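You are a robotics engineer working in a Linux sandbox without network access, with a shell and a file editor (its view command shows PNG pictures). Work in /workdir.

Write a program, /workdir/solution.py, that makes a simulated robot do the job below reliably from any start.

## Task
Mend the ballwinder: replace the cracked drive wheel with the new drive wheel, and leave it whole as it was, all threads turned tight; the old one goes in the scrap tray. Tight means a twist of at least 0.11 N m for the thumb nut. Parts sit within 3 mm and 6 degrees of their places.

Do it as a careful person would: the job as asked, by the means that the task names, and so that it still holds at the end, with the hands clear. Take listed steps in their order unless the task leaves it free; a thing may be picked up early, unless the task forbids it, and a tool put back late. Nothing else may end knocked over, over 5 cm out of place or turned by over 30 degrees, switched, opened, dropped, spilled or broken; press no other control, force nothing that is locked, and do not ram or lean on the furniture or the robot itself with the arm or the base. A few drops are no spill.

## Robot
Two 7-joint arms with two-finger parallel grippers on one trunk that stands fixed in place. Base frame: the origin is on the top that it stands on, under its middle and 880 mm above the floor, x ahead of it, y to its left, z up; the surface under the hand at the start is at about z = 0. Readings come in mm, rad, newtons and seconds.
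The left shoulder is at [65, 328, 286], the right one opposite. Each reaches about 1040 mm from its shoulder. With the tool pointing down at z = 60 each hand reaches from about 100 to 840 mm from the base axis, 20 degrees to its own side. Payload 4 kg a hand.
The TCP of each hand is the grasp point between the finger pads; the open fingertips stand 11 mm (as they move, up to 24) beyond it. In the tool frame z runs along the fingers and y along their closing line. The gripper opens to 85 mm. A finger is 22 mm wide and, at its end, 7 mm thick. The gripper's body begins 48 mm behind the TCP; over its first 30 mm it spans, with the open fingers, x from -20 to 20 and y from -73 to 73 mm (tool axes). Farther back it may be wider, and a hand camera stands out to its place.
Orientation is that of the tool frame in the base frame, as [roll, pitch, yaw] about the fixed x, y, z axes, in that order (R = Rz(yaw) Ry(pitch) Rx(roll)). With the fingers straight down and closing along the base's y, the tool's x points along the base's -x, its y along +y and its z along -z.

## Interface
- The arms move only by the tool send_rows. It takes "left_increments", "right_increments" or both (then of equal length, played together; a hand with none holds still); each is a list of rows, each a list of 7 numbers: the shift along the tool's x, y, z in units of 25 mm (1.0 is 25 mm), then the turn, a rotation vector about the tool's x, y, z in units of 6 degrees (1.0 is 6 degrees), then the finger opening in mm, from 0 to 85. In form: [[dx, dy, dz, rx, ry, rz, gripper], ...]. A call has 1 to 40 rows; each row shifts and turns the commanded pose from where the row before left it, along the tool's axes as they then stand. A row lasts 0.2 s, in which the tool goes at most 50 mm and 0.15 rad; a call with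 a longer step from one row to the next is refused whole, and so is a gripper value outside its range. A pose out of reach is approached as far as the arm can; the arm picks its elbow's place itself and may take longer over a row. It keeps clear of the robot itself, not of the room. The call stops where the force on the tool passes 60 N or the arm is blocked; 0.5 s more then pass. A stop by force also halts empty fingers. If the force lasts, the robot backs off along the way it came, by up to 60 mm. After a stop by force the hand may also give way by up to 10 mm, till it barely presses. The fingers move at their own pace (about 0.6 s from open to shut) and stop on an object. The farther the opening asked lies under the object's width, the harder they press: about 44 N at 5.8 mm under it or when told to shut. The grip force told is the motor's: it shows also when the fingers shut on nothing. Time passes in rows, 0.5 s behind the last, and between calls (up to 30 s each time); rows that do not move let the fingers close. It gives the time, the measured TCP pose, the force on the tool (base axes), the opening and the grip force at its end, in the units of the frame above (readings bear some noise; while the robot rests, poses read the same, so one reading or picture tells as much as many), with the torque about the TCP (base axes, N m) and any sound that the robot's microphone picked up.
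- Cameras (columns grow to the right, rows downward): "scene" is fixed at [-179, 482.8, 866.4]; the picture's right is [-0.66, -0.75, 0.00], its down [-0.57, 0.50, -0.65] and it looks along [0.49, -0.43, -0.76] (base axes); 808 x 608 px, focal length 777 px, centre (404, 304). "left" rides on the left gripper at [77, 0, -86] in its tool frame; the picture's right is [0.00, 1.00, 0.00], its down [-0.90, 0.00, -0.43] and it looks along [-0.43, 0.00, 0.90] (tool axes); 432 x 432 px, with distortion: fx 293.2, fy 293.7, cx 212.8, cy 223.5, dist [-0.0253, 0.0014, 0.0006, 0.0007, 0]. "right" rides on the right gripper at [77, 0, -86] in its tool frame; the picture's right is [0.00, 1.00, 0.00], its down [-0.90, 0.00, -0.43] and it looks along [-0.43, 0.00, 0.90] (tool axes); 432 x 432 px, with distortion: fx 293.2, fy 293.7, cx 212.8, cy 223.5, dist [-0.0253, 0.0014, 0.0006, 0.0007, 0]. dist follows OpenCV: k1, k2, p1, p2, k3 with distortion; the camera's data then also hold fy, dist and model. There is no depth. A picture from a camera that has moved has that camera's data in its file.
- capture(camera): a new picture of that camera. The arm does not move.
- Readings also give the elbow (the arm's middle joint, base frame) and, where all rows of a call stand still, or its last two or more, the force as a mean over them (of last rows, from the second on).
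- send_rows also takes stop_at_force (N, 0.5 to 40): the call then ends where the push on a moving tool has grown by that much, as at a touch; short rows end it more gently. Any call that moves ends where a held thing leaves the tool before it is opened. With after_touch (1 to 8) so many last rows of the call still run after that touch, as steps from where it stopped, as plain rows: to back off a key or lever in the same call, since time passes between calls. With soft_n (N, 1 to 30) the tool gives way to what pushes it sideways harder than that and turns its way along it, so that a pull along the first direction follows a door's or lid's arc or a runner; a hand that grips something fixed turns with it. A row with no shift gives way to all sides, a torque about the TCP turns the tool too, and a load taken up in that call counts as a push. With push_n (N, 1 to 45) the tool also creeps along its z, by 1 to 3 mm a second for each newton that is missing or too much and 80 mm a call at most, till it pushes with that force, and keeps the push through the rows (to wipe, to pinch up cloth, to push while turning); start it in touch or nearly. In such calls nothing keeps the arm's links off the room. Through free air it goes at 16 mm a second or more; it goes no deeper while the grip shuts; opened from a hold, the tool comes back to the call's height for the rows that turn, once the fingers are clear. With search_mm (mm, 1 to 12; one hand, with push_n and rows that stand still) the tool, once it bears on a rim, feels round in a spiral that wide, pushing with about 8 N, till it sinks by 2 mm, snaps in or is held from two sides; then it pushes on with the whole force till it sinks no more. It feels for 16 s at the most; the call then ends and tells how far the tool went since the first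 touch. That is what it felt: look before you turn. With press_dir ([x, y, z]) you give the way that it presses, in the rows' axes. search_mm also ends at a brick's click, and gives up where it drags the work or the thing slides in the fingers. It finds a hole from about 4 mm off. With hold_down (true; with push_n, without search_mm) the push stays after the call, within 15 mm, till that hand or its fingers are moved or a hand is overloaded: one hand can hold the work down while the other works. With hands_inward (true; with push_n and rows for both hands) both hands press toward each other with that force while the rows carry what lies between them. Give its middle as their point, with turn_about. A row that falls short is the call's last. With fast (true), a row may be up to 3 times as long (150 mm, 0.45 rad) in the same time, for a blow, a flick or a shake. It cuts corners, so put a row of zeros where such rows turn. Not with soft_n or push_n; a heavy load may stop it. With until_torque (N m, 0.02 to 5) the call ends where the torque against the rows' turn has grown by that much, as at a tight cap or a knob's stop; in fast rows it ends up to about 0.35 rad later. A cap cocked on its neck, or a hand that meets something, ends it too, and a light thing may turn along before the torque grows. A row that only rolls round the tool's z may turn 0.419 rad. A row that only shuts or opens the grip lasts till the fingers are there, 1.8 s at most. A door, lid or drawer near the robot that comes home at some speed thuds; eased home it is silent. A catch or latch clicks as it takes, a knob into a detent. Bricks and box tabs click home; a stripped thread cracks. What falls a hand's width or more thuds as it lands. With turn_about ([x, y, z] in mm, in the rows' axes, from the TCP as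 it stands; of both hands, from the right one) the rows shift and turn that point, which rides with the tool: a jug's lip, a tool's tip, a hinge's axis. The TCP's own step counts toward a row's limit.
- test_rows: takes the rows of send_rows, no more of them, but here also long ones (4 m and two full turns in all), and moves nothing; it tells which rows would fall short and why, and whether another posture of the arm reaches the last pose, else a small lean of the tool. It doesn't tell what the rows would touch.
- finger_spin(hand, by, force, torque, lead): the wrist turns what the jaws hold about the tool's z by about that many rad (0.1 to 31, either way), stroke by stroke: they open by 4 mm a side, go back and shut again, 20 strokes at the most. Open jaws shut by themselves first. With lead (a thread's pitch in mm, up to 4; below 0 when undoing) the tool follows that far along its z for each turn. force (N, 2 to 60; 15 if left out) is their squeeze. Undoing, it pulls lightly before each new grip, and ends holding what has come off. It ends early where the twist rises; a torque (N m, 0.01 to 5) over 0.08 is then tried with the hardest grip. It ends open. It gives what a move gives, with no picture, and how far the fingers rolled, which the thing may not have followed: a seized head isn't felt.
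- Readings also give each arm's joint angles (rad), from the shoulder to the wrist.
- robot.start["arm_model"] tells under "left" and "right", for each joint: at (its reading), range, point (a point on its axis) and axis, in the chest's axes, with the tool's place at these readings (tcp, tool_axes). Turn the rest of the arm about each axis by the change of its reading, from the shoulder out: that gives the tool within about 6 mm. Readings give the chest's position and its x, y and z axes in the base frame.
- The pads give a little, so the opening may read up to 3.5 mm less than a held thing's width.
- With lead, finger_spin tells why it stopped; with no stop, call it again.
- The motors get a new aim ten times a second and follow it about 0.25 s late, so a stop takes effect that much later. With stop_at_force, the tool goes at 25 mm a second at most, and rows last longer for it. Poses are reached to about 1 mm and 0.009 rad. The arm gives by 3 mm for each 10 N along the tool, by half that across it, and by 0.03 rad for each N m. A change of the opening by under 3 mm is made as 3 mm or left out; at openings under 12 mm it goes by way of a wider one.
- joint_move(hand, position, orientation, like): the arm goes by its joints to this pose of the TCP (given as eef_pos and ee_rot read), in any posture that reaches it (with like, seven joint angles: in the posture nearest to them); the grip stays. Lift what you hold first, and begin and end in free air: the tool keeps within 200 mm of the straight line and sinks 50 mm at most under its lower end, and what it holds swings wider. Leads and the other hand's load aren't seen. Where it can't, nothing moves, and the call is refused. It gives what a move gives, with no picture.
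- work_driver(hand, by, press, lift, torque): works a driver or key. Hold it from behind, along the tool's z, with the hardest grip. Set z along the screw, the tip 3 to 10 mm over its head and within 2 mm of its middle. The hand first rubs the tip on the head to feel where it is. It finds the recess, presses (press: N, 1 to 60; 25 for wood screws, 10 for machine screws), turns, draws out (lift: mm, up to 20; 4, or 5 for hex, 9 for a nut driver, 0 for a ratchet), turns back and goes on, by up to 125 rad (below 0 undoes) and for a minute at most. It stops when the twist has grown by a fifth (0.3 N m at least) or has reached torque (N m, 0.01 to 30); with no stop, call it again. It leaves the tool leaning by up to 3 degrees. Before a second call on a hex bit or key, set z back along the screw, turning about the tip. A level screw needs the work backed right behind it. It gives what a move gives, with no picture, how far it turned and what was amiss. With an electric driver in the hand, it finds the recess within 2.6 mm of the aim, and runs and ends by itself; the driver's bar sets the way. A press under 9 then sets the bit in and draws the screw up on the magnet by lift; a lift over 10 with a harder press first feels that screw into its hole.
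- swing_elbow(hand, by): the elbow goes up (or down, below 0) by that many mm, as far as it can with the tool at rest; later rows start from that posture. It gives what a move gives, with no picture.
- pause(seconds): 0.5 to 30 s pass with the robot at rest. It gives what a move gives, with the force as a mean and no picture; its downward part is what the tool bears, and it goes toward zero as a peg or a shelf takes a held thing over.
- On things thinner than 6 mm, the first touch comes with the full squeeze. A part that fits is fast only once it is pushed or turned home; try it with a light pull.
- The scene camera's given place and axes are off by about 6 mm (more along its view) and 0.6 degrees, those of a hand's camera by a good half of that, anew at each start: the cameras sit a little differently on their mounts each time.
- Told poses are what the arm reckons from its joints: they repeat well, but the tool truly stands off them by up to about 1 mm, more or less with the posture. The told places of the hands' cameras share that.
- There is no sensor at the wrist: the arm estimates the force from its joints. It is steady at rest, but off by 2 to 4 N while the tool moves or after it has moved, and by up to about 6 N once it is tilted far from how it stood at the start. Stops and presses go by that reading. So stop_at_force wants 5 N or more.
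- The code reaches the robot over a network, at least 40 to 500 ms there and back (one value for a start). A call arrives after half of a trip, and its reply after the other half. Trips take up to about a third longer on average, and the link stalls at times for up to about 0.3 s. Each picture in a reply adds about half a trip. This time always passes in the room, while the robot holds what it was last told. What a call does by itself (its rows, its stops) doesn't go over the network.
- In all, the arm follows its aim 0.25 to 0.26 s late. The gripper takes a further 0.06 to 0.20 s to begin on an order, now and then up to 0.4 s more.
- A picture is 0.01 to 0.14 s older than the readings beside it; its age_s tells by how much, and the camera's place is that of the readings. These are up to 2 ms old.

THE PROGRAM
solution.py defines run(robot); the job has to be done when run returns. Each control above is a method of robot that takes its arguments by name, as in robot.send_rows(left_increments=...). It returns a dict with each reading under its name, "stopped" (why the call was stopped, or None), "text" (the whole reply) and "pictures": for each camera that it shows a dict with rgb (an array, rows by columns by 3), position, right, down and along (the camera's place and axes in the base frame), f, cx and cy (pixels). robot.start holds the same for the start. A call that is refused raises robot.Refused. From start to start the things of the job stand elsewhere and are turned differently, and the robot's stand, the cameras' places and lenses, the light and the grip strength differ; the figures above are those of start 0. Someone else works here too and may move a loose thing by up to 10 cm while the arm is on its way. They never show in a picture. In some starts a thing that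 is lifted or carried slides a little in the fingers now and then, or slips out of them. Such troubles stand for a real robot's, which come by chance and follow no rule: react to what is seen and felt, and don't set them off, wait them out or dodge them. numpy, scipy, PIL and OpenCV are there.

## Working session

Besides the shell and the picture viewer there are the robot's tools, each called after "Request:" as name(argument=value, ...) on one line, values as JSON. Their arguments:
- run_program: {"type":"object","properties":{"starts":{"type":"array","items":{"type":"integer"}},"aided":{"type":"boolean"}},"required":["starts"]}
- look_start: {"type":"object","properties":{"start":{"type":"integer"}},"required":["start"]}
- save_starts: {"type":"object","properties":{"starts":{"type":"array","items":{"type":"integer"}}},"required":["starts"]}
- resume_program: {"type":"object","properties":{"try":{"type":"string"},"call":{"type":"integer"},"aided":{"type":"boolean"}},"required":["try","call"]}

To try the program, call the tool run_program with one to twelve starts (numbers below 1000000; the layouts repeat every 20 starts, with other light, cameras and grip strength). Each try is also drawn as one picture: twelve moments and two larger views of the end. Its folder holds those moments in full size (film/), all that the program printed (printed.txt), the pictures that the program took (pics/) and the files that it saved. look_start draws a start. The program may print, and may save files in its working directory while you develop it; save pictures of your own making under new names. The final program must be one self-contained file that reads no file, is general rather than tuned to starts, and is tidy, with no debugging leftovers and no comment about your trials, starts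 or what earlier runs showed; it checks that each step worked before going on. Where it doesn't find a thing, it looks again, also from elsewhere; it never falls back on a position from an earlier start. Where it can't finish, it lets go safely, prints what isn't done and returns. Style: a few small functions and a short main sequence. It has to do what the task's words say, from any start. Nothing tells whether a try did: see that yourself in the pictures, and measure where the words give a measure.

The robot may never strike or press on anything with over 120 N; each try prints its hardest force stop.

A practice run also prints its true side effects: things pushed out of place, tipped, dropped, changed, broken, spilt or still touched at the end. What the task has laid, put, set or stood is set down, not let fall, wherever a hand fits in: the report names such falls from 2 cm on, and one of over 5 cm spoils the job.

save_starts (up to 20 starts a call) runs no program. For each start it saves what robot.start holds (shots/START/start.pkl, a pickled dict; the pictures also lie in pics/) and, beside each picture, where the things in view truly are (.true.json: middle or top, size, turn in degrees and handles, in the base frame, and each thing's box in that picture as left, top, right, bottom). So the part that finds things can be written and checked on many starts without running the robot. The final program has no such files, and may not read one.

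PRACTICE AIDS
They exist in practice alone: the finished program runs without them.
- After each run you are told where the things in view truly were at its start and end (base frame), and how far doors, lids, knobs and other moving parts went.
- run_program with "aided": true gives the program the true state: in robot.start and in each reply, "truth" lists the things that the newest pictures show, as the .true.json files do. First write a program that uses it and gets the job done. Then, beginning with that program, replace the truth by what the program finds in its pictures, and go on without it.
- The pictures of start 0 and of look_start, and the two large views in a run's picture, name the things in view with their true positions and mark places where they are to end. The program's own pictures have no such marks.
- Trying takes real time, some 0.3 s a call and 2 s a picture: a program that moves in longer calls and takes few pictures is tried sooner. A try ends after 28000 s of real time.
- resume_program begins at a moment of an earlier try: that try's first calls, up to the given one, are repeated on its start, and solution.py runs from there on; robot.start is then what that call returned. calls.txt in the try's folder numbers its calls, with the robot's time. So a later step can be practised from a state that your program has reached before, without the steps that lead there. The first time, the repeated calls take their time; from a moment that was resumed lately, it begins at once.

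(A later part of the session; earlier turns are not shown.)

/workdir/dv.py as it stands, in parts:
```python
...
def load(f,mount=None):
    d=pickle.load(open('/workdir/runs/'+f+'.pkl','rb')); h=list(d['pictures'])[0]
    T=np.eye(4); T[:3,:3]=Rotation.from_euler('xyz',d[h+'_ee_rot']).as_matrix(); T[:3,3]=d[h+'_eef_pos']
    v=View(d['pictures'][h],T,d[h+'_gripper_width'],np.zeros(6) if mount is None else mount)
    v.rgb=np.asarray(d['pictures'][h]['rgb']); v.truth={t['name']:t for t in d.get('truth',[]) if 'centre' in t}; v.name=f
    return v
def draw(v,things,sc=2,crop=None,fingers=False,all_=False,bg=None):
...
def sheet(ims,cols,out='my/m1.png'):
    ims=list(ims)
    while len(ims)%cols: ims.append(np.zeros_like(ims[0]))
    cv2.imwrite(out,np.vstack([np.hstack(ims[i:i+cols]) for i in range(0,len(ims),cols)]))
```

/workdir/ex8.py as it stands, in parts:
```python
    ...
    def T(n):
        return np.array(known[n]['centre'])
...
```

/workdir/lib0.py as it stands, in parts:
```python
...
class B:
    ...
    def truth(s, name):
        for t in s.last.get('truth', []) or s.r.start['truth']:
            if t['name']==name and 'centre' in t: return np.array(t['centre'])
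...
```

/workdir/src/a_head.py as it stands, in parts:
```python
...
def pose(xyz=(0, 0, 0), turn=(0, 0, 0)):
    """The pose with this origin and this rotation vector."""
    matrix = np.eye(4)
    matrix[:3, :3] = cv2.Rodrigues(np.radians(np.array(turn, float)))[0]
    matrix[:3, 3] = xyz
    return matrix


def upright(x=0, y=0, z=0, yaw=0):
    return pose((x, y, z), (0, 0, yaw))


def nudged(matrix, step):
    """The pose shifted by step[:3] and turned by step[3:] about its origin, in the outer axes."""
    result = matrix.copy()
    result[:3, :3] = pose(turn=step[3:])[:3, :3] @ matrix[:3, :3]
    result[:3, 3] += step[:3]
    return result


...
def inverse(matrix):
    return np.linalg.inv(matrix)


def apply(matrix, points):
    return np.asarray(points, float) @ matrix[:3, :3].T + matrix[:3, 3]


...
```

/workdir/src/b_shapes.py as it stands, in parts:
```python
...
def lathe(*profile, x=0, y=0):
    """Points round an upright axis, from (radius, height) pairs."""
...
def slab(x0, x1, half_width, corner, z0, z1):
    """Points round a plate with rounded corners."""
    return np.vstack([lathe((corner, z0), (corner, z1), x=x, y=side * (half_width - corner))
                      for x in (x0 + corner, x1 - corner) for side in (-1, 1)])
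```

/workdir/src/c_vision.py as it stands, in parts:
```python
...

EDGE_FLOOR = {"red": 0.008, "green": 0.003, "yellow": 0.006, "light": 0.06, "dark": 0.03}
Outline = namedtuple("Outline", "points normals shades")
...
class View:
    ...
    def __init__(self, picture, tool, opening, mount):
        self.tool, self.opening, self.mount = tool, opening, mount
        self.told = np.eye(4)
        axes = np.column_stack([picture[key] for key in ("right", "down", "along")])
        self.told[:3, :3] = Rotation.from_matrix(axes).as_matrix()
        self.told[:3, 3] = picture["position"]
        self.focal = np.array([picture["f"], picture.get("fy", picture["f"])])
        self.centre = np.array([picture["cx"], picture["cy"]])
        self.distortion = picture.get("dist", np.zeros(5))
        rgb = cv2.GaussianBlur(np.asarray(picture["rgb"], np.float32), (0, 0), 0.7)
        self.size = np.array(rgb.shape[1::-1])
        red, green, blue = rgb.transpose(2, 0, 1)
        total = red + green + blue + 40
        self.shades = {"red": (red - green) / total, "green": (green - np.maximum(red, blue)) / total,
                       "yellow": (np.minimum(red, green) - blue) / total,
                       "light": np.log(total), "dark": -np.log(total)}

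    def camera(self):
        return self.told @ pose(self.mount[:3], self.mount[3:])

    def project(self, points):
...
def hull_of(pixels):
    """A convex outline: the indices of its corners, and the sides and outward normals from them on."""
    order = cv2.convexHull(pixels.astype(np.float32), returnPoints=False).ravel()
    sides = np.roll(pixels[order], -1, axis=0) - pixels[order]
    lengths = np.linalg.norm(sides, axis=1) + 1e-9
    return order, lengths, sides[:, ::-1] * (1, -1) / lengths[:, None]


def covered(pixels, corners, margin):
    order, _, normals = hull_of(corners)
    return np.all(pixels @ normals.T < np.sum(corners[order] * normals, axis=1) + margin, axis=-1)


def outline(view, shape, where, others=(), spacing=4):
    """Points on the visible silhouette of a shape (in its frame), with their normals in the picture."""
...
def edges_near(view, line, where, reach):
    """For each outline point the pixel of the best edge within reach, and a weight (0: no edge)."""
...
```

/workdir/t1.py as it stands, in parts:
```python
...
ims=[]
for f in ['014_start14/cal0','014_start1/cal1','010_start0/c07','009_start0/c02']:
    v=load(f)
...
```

View /workdir/my/m1.png

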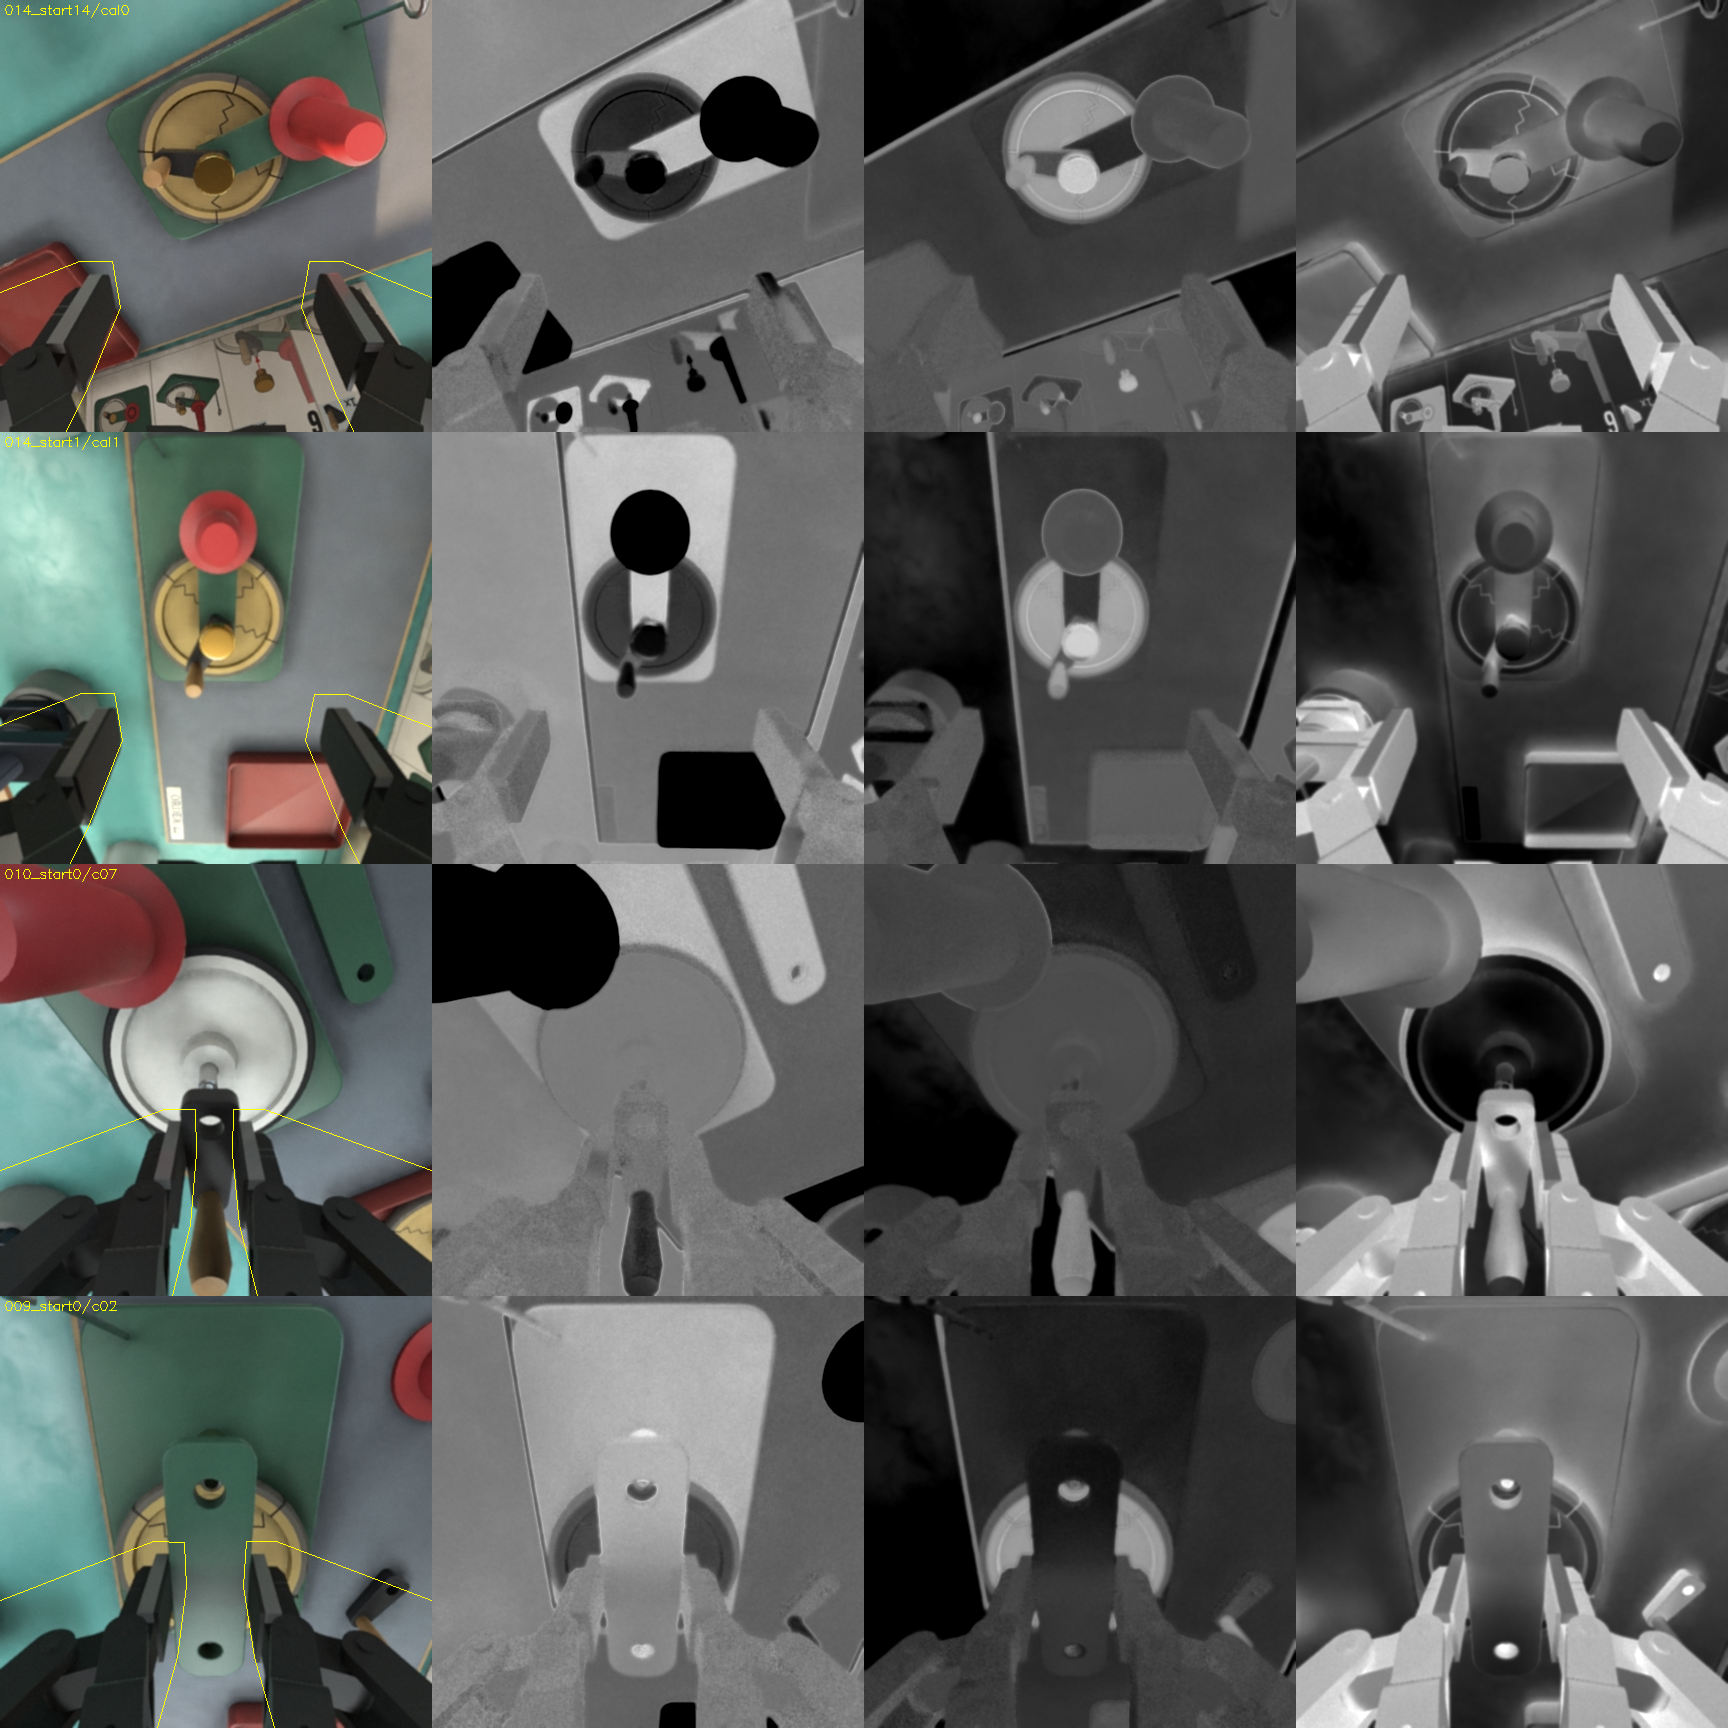

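```bash
cd /workdir; cat > geo.py <<'EOF'
exec(open('dv.py').read())
from scipy.optimize import least_squares
G=dict(base_z=20,base_c=20,base_x0=-80,base_x1=150,base_w=72,
 rim_r=59,rim_z=14,nrim_r=59,nrim_z=14,bore_r=5,
 fl_r=28.5,fl_z=3,cb_r=17,cb_z=10,cm_r=14,cm_z=82,ct_r=11,ct_z=90,
 br_x0=-18,br_x1=95,br_w=16,br_c=9,br_h0=5,br_h1=7,
 ck_x0=-11,ck_x1=47,ck_w=11,ck_c=5,ck_z=12,kn_x=38,kn_r0=5,kn_r1=8,kn_z1=42,kn_r2=6,kn_z2=50,ck_h=5,
 nut_r=14,nut_z0=12,nut_z1=22,nut_rt=13,col_r=12,col_z0=30,col_z1=52)
try: G.update(pickle.load(open('G.pkl','rb')))
except: pass
def shapes(g):
    g=type('g',(),g)
    return {'ballwinder base':[Piece(slab(g.base_x0,g.base_x1,g.base_w,g.base_c,0,g.base_z),'green')],
    'cracked drive wheel':[Piece(lathe((g.rim_r,g.rim_z)),'light'),Piece(lathe((65,0),(65,g.rim_z-1)),None)],
    'drive wheel':[Piece(lathe((g.nrim_r,g.nrim_z)),'light'),Piece(lathe((g.bore_r,26)),'dark')],
    'winder cone':[Piece(lathe((g.fl_r,0),(g.fl_r,g.fl_z)),'red'),Piece(lathe((g.cb_r,g.cb_z),(g.cm_r,g.cm_z),(g.ct_r,g.ct_z)),'red')],
    'winder bridge':[Piece(slab(g.br_x0,g.br_x1,g.br_w,g.br_c,0,10),'green')],
    'winder crank':[Piece(slab(g.ck_x0,g.ck_x1,g.ck_w,g.ck_c,0,g.ck_z),'dark'),Piece(lathe((g.kn_r0,g.ck_z),(g.kn_r1,g.kn_z1),(g.kn_r2,g.kn_z2),x=g.kn_x),'yellow')],
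    'thumb nut':[Piece(lathe((g.nut_r,g.nut_z0),(g.nut_r,g.nut_z1),(g.nut_rt,23)),'yellow')]}
def tpose(n,t):
    c=np.array(t['centre']); z=t['foot_top_z'][0]; y=t['yaw']
    if n=='ballwinder base': return upright(c[0],c[1],z,y+180)@pose((-35,0,0))
    if n=='winder bridge': return upright(c[0],c[1],z,y+180)@pose((-38.5,0,0))
    if n=='winder crank': return upright(c[0],c[1],z,y)@pose((-18,0,0))
    return upright(c[0],c[1],z,y)
def things(v,S):
    P={n:tpose(n,v.truth[n]) for n in S if n in v.truth and v.truth[n]['tilt']<2}
    return {n:(S[n],P[n],[(S[m],P[m]) for m in P if m!=n]) for n in P}
if __name__=='__main__':
    S=shapes(G)
    vs=[load(f) for f in ['003_start0/a','003_start0/d','008_start0/d','008_start0/park1']]
    sheet([draw(v,things(v,S).values()) for v in vs],2)
EOF
python3 geo.py
```

```text
(no output)
```

View /workdir/my/m1.png

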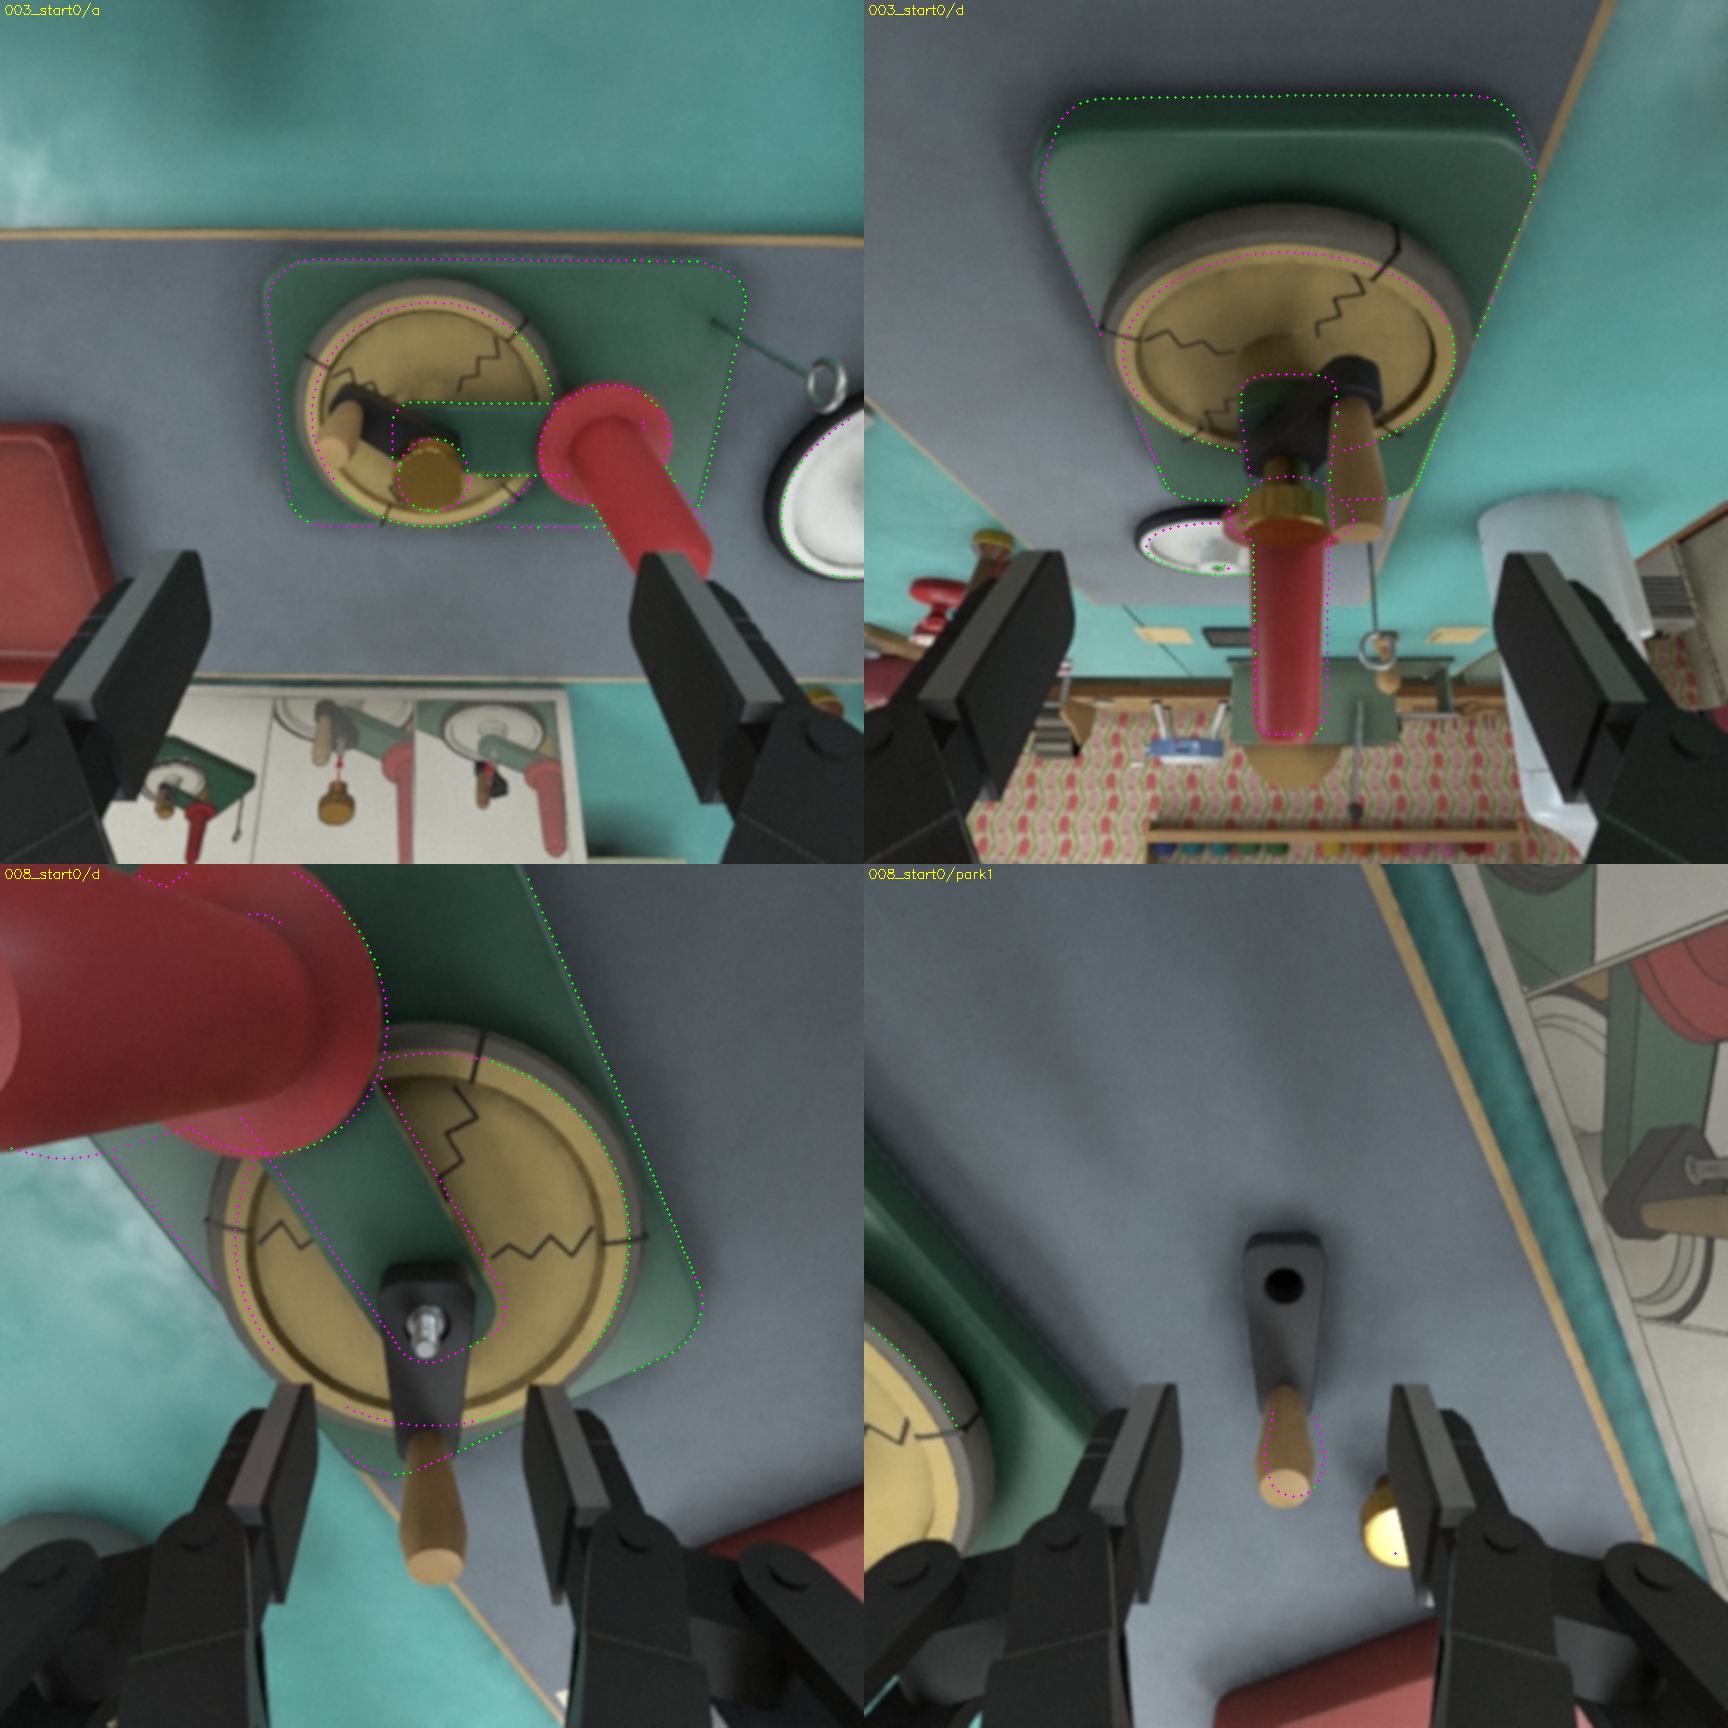

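```bash
cd /workdir; python3 - <<'EOF'
s=open('src/c_vision.py').read()
s=s.replace("""    return np.all(pixels @ normals.T < np.sum(corners[order] * normals, axis=1) + margin, axis=-1)""","""    within = pixels @ normals.T < np.sum(corners[order] * normals, axis=1) + margin
    return within.all(axis=-1) & (len(order) > 2)""")
open('src/c_vision.py','w').write(s)
EOF
cat > geo2.py <<'EOF'
exec(open('geo.py').read().split("if __name__")[0])
from scipy.sparse import lil_matrix
files=['003_start0/'+x for x in 'abcde']+['005_start0/a','008_start0/b','008_start0/e','008_start0/f','008_start0/park0','008_start0/park1','008_start0/park2','007_start0/c','006_start0/c']+['009_start0/c%02d'%i for i in (0,3,4,5,8,9,11,12,13)]+['010_start0/c07','010_start0/c04']
files+=['014_start%d/%s'%(s,x) for s in (1,2,5,14) for x in ('s_r','cal0','cal1','cal2','cone5','tray')]
files+=['014_start%d/%s'%(s,x) for s in (1,2,5,14) for x in ('s_l','lcal0','lcal1','w0','w5')]
def cam(f): return f.split('start')[1].split('/')[0]+('L' if f.split('/')[1] in ('s_l','lcal0','lcal1','w0','w5') else 'R')
M={cam(f):np.zeros(6) for f in files}
try: M.update(pickle.load(open('M.pkl','rb')))
except: pass
vs=[load(f,M[cam(f)]) for f in files]
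keys=[k for k in G if k not in ('br_h0','br_h1','ck_h','col_r','col_z0','col_z1','base_x0','base_x1','base_w','ct_z','kn_z2','br_x0','br_x1')]
def gkey(v,n): t=v.truth[n]; return (cam(v.name)[:-1],n,tuple(t['centre']))
O={}
G0=dict(G)
for reach in eval(sys.argv[1]):
    S=shapes(G); obs=[]
    for v in vs:
        for n,(sh,P,oth) in things(v,S).items():
            if v.truth[n]['foot_top_z'][0] not in (12,16,38,64,74,73,87): continue
            k=gkey(v,n); O.setdefault(k,np.zeros(3)); Pw=nudged(P,np.r_[O[k][:2],0,0,0,O[k][2]])
            if np.linalg.norm(v.camera()[:3,3]-P[:3,3])>450: continue
            for i,pc in enumerate(sh):
                if not pc.shade: continue
                if apply(inverse(v.camera())@Pw,pc.points)[:,2].min()<40: continue
                if np.abs(v.project(apply(Pw,pc.points))-216).max()>650: continue
                l=outline(v,[p if j==i else (p if p.shade!=pc.shade and 0 else Piece(p.points,None)) for j,p in enumerate(sh)],Pw,oth,spacing=6)
                if len(l.points)<3: continue
                if n=='winder cone':
                    px=v.project(apply(Pw,l.points)); keep=~covered(px,v.project(apply(Pw,sh[1-i].points)),1)
                    l=Outline(l.points[keep],l.normals[keep],l.shades[keep])
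                    if len(l.points)<3: continue
                f,w=edges_near(v,l,Pw,reach)
                if (w>0).sum()>2: obs.append((v,n,i,P,k,f[w>0],w[w>0]))
    def res(o,S):
        v,n,i,P,k,f,w=o
        q=v.project(apply(nudged(P,np.r_[O[k][:2],0,0,0,O[k][2]]),S[n][i].points)); order,ln,nr=hull_of(q); nr=nr[ln>1e-3]; order=order[ln>1e-3]
        return np.max(f@nr.T-np.sum(q[order]*nr,1),1)
    oks=list(O); mk=list(M); N=len(keys)+6*len(mk)+3*len(oks)
    r0=[res(o,S) for o in obs]; st=np.cumsum([0]+[len(r) for r in r0]); J=np.zeros((st[-1],N)); h=0.05
    for j,kk in enumerate(keys):
        S2=shapes(dict(G,**{kk:G[kk]+h}))
        for a,o in enumerate(obs):
            if not np.array_equal(S2[o[1]][o[2]].points,S[o[1]][o[2]].points): J[st[a]:st[a+1],j]=(res(o,S2)-r0[a])/h
    for a,o in enumerate(obs):
        c=len(keys)+6*mk.index(cam(o[0].name))
        for j in range(6):
            o[0].mount[j]+=h; J[st[a]:st[a+1],c+j]=(res(o,S)-r0[a])/h; o[0].mount[j]-=h
        c=len(keys)+6*len(mk)+3*oks.index(o[4])
        for j in range(3):
            O[o[4]][j]+=h; J[st[a]:st[a+1],c+j]=(res(o,S)-r0[a])/h; O[o[4]][j]-=h
    e=np.concatenate(r0); w0=np.concatenate([o[6] for o in obs])*0.2
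    sig=np.r_[[4]*len(keys),[3,3,3,.5,.5,.5]*len(mk),np.ravel([[.05,.05,.01] if k[1]=='ballwinder base' else [.4,.4,1.5 if 'crank' in k[1] else .4] for k in oks])]
    x=np.r_[[G[k]-G0[k] for k in keys],np.concatenate([M[k] for k in mk]),np.concatenate([O[k] for k in oks])]
    d=np.zeros(N)
    for wd in np.geomspace(reach,max(reach/4,.8),5):
        w=w0/(1+((e+J@d)/wd)**2)**2
        d=-np.linalg.solve(J.T@(J*w[:,None])+np.diag(sig**-2.),J.T@(w*e)+x/sig**2)
    for j,kk in enumerate(keys): G[kk]+=d[j]
    for j,kk in enumerate(mk): M[kk]+=d[len(keys)+6*j:][:6]
    for j,kk in enumerate(oks): O[kk]+=d[len(keys)+6*len(mk)+3*j:][:3]
    print(reach,len(e),np.median(np.abs(e)),np.median(np.abs(e+J@d)),flush=True)
print({k:round(float(x),1) for k,x in G.items()})
for k in M: print(k,M[k])
ee=e+J@d
for n in S:
    for i in range(len(S[n])):
        r=[ee[st[a]:st[a+1]] for a,o in enumerate(obs) if o[1]==n and o[2]==i]
        if r: r=np.concatenate(r); print(n,i,len(r),'med abs %.2f  <1.5: %.2f'%(np.median(abs(r)),np.mean(abs(r)<1.5)))
pickle.dump(G,open('G.pkl','wb')); pickle.dump(M,open('M.pkl','wb'))
EOF
sed -i "s/\['tilt'\]<2/['tilt']<4/" geo.py; time python3 geo2.py "[8,6,4,3,2]"
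```

```text
8 11560 2.133923180278156 0.5569174398766416
6 12096 0.5347907408927313 0.48316573677881375
4 11936 0.46614402385723963 0.4580503560835411
3 11772 0.4530640519917739 0.45402135336884786
2 11279 0.4265567595164157 0.4244753920458365
{'base_z': 18.7, 'base_c': 22.3, 'base_x0': -80.0, 'base_x1': 150.0, 'base_w': 72.0, 'rim_r': 59.3, 'rim_z': 12.2, 'nrim_r': 59.7, 'nrim_z': 11.9, 'bore_r': 5.0, 'fl_r': 29.3, 'fl_z': 5.0, 'cb_r': 16.4, 'cb_z': 10.0, 'cm_r': 12.7, 'cm_z': 84.3, 'ct_r': 9.2, 'ct_z': 90.0, 'br_x0': -18.0, 'br_x1': 95.0, 'br_w': 15.7, 'br_c': 11.5, 'br_h0': 5.0, 'br_h1': 7.0, 'ck_x0': -10.8, 'ck_x1': 45.2, 'ck_w': 8.5, 'ck_c': 4.6, 'ck_z': 13.1, 'kn_x': 38.5, 'kn_r0': 5.8, 'kn_r1': 8.2, 'kn_z1': 42.0, 'kn_r2': 7.3, 'kn_z2': 50.0, 'ck_h': 5.0, 'nut_r': 14.0, 'nut_z0': 13.2, 'nut_z1': 22.7, 'nut_rt': 13.6, 'col_r': 12.0, 'col_z0': 30.0, 'col_z1': 52.0}
0R [ 1.55 -1.69  5.44 -0.23  0.2  -0.12]
1R [-2.71 -1.94 -1.07 -0.05 -0.1   0.16]
2R [-1.82  0.71 -1.81  0.11  0.04 -0.06]
5R [ 2.83  0.08  5.36 -0.66  0.41  0.37]
14R [-0.16 -2.77  0.04 -0.5   0.05 -0.11]
1L [-1.93  2.01  0.59 -0.25  0.    0.2 ]
2L [-0.45  0.82  4.51 -0.22  0.23 -0.26]
5L [ 1.39  0.93  1.93 -0.09 -0.07 -0.  ]
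14L [-0.57  1.58  1.39  0.44  0.44 -0.2 ]
ballwinder base 0 3355 med abs 0.63  <1.5: 0.87
cracked drive wheel 0 1874 med abs 0.29  <1.5: 0.96
drive wheel 0 1856 med abs 0.15  <1.5: 0.97
drive wheel 1 191 med abs 0.44  <1.5: 0.95
winder cone 0 1169 med abs 0.42  <1.5: 0.95
winder cone 1 527 med abs 0.46  <1.5: 0.90
winder bridge 0 1068 med abs 0.55  <1.5: 0.90
winder crank 0 406 med abs 0.78  <1.5: 0.82
winder crank 1 398 med abs 0.62  <1.5: 0.83
thumb nut 0 435 med abs 0.96  <1.5: 0.76
real	0m22.592s
user	0m23.346s
sys	0m0.684s
```

```bash
cd /workdir; cat > t2.py <<'EOF'
exec(open('geo.py').read().split("if __name__")[0])
M=pickle.load(open('M.pkl','rb')); S=shapes(G)
ims=[]
for f,c in [('008_start0/park0',(210,230,54)),('008_start0/park1',(210,235,54)),('008_start0/park1',(210,285,54)),('003_start0/d',(220,240,54)),
  ('009_start0/c04',(375,270,54)),('009_start0/c03',(215,165,54)),('009_start0/c03',(215,265,54)),('008_start0/park2',(210,200,54)),
  ('003_start0/a',(190,220,54)),('008_start0/e',(385,215,54)),('009_start0/c11',(310,240,54)),('003_start0/d',(220,330,54))]:
    v=load(f,M['0R']); ims.append(draw(v,things(v,S).values(),4,c))
sheet(ims,4)
EOF
python3 t2.py
```

```text
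(no output)
```

View /workdir/my/m1.png

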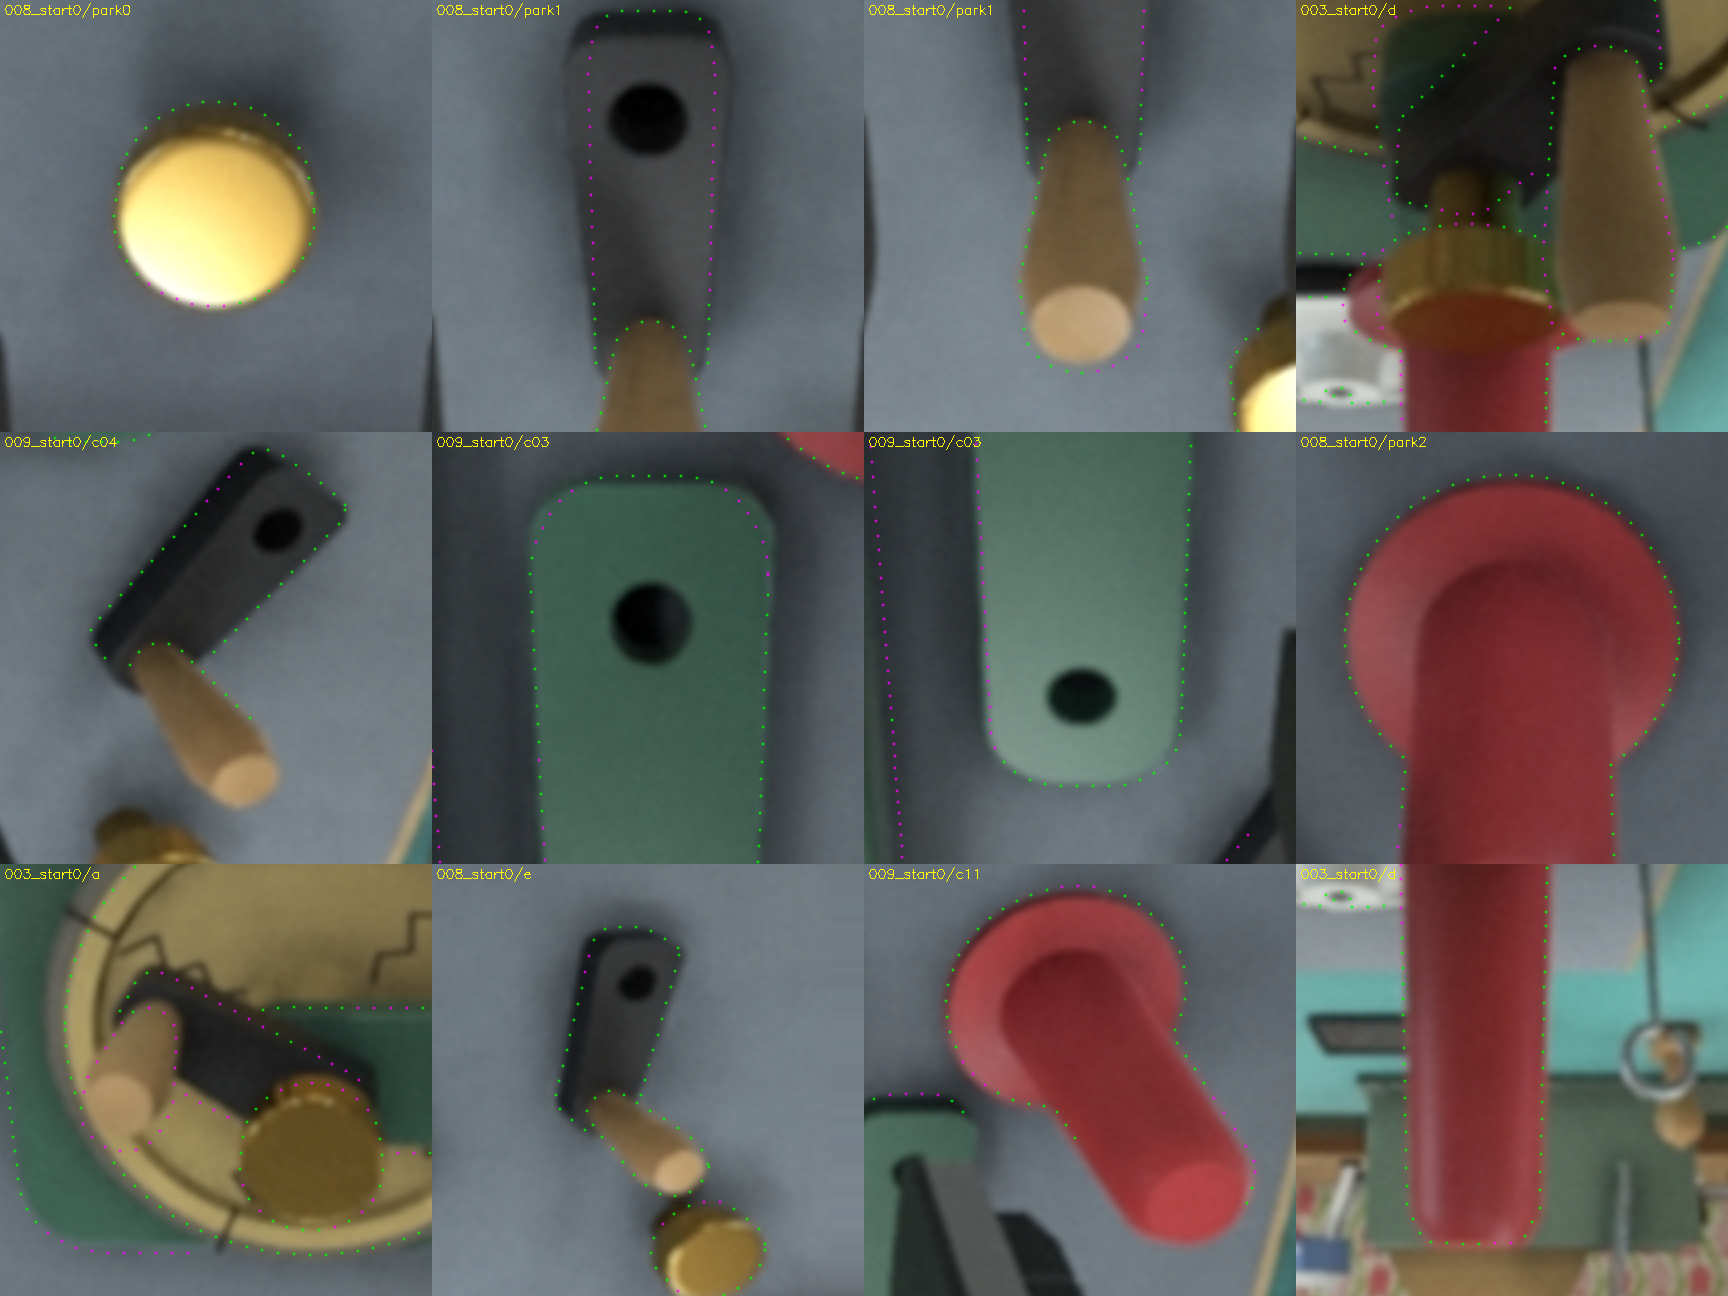

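```bash
cd /workdir; python3 - <<'EOF'
s=open('geo.py').read()
a=s.index('def shapes'); b=s.index('def tpose')
s=s[:a]+'''for k,x in dict(base_z0=0,base_ch=1,ck_w1=7.5,ck_wa=11.5,neck_r=7,ck_hz=12,br_hx=77,fl_z0=0.0,br_hx0=0,ck_hx=0).items(): G.setdefault(k,x)
def shapes(g):
    g=type('g',(),g)
    return {'ballwinder base':[Piece(np.vstack([slab(g.base_x0,g.base_x1,g.base_w,g.base_c,g.base_z0,g.base_z)]),'green')],
    'cracked drive wheel':[Piece(lathe((g.rim_r,g.rim_z)),'light'),Piece(lathe((65,0),(65,g.rim_z-1)),None)],
    'drive wheel':[Piece(lathe((g.nrim_r,g.nrim_z)),'light'),Piece(lathe((g.bore_r,26)),'dark')],
    'winder cone':[Piece(lathe((g.fl_r,g.fl_z0),(g.fl_r,g.fl_z)),'red'),Piece(lathe((g.cb_r,g.cb_z),(g.cm_r,g.cm_z),(g.ct_r,g.ct_z)),'red')],
    'winder bridge':[Piece(slab(g.br_x0,g.br_x1,g.br_w,g.br_c,0,10),'green'),Piece(lathe((g.br_h0,10),x=g.br_hx0),'hole'),Piece(lathe((g.br_h1,10),x=g.br_hx),'hole')],
    'winder crank':[Piece(np.vstack([slab(g.ck_x0,g.ck_x0+2*g.ck_c,g.ck_wa,g.ck_c,0,g.ck_z),slab(g.ck_x1-2*g.ck_c,g.ck_x1,g.ck_w1,g.ck_c,0,g.ck_z)]),'dark'),Piece(lathe((g.kn_r0,g.ck_z),(g.kn_r1,g.kn_z1),(g.kn_r2,g.kn_z2),x=g.kn_x),'yellow'),Piece(lathe((g.ck_h,g.ck_hz),x=g.ck_hx),'hole')],
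    'thumb nut':[Piece(lathe((g.nut_r,g.nut_z0),(g.nut_r,g.nut_z1),(g.nut_rt,23)),'yellow'),Piece(lathe((g.neck_r,0),(g.neck_r,13)),'yellow')]}
'''+s[b:]
open('geo.py','w').write(s)
s=open('src/c_vision.py').read()
s=s.replace('"dark": 0.03}','"dark": 0.03, "hole": 0.06}').replace('"dark": -np.log(total)}','"dark": -np.log(total), "hole": -np.log(total)}')
open('src/c_vision.py','w').write(s)
s=open('geo2.py').read()
s=s.replace("('br_h0','br_h1','ck_h','col_r'","('col_r'").replace("if n=='winder cone':","if n in('winder cone','thumb nut'):")
s=s.replace("if not pc.shade: continue","if not pc.shade: continue\n                if pc.shade=='hole' and P[2,3]>20: continue")
open('geo2.py','w').write(s)
EOF
python3 geo2.py "[5,4,3,3,2]"; python3 t2.py
```

```text
5 12178 0.6646560834306996 0.42671670300475956
4 12159 0.42990737019287906 0.4270076431545493
3 12098 0.4233779739464296 0.42760276546921516
3 12097 0.42848116655957824 0.4286434965936439
2 11785 0.40996262340473777 0.4083182305468743
{'base_z': 18.7, 'base_c': 21.8, 'base_x0': -80.0, 'base_x1': 150.0, 'base_w': 72.0, 'rim_r': 59.3, 'rim_z': 12.3, 'nrim_r': 59.7, 'nrim_z': 12.1, 'bore_r': 5.0, 'fl_r': 29.4, 'fl_z': 4.9, 'cb_r': 16.3, 'cb_z': 9.9, 'cm_r': 12.6, 'cm_z': 84.6, 'ct_r': 9.3, 'ct_z': 90.0, 'br_x0': -18.0, 'br_x1': 95.0, 'br_w': 15.6, 'br_c': 11.5, 'br_h0': 4.9, 'br_h1': 5.1, 'ck_x0': -10.5, 'ck_x1': 45.6, 'ck_w': 8.5, 'ck_c': 4.7, 'ck_z': 12.3, 'kn_x': 38.3, 'kn_r0': 5.4, 'kn_r1': 8.2, 'kn_z1': 41.9, 'kn_r2': 7.6, 'kn_z2': 50.0, 'ck_h': 4.5, 'nut_r': 13.9, 'nut_z0': 13.2, 'nut_z1': 21.6, 'nut_rt': 12.7, 'col_r': 12.0, 'col_z0': 30.0, 'col_z1': 52.0, 'base_z0': 5.4, 'base_ch': 1.0, 'ck_w1': 7.6, 'ck_wa': 10.8, 'neck_r': 6.6, 'ck_hz': 11.9, 'br_hx': 76.7, 'fl_z0': 1.5, 'br_hx0': -0.0, 'ck_hx': 1.2}
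0R [ 1.56 -1.54  5.39 -0.22  0.2  -0.13]
1R [-2.65 -1.92 -1.19 -0.06 -0.12  0.18]
2R [-1.82  0.84 -1.91  0.11  0.05 -0.09]
5R [ 2.88  0.34  5.14 -0.62  0.4   0.33]
14R [-0.27 -2.63 -0.07 -0.49  0.06 -0.08]
1L [-2.15  2.1   0.26 -0.21  0.08  0.22]
2L [ 0.25  0.68  4.25 -0.27  0.04  0.09]
5L [ 1.09  1.19  1.64 -0.    0.1  -0.05]
14L [-0.41  1.66  1.16  0.44  0.42 -0.04]
ballwinder base 0 3721 med abs 0.55  <1.5: 0.90
cracked drive wheel 0 1870 med abs 0.28  <1.5: 0.96
drive wheel 0 1855 med abs 0.16  <1.5: 0.99
drive wheel 1 193 med abs 0.46  <1.5: 0.93
winder cone 0 1162 med abs 0.39  <1.5: 0.96
winder cone 1 527 med abs 0.46  <1.5: 0.90
winder bridge 0 1053 med abs 0.55  <1.5: 0.90
winder bridge 1 47 med abs 0.41  <1.5: 1.00
winder bridge 2 41 med abs 0.25  <1.5: 0.98
winder crank 0 462 med abs 0.65  <1.5: 0.85
winder crank 1 391 med abs 0.66  <1.5: 0.85
winder crank 2 34 med abs 0.19  <1.5: 0.97
thumb nut 0 416 med abs 0.95  <1.5: 0.77
thumb nut 1 13 med abs 0.33  <1.5: 1.00
```

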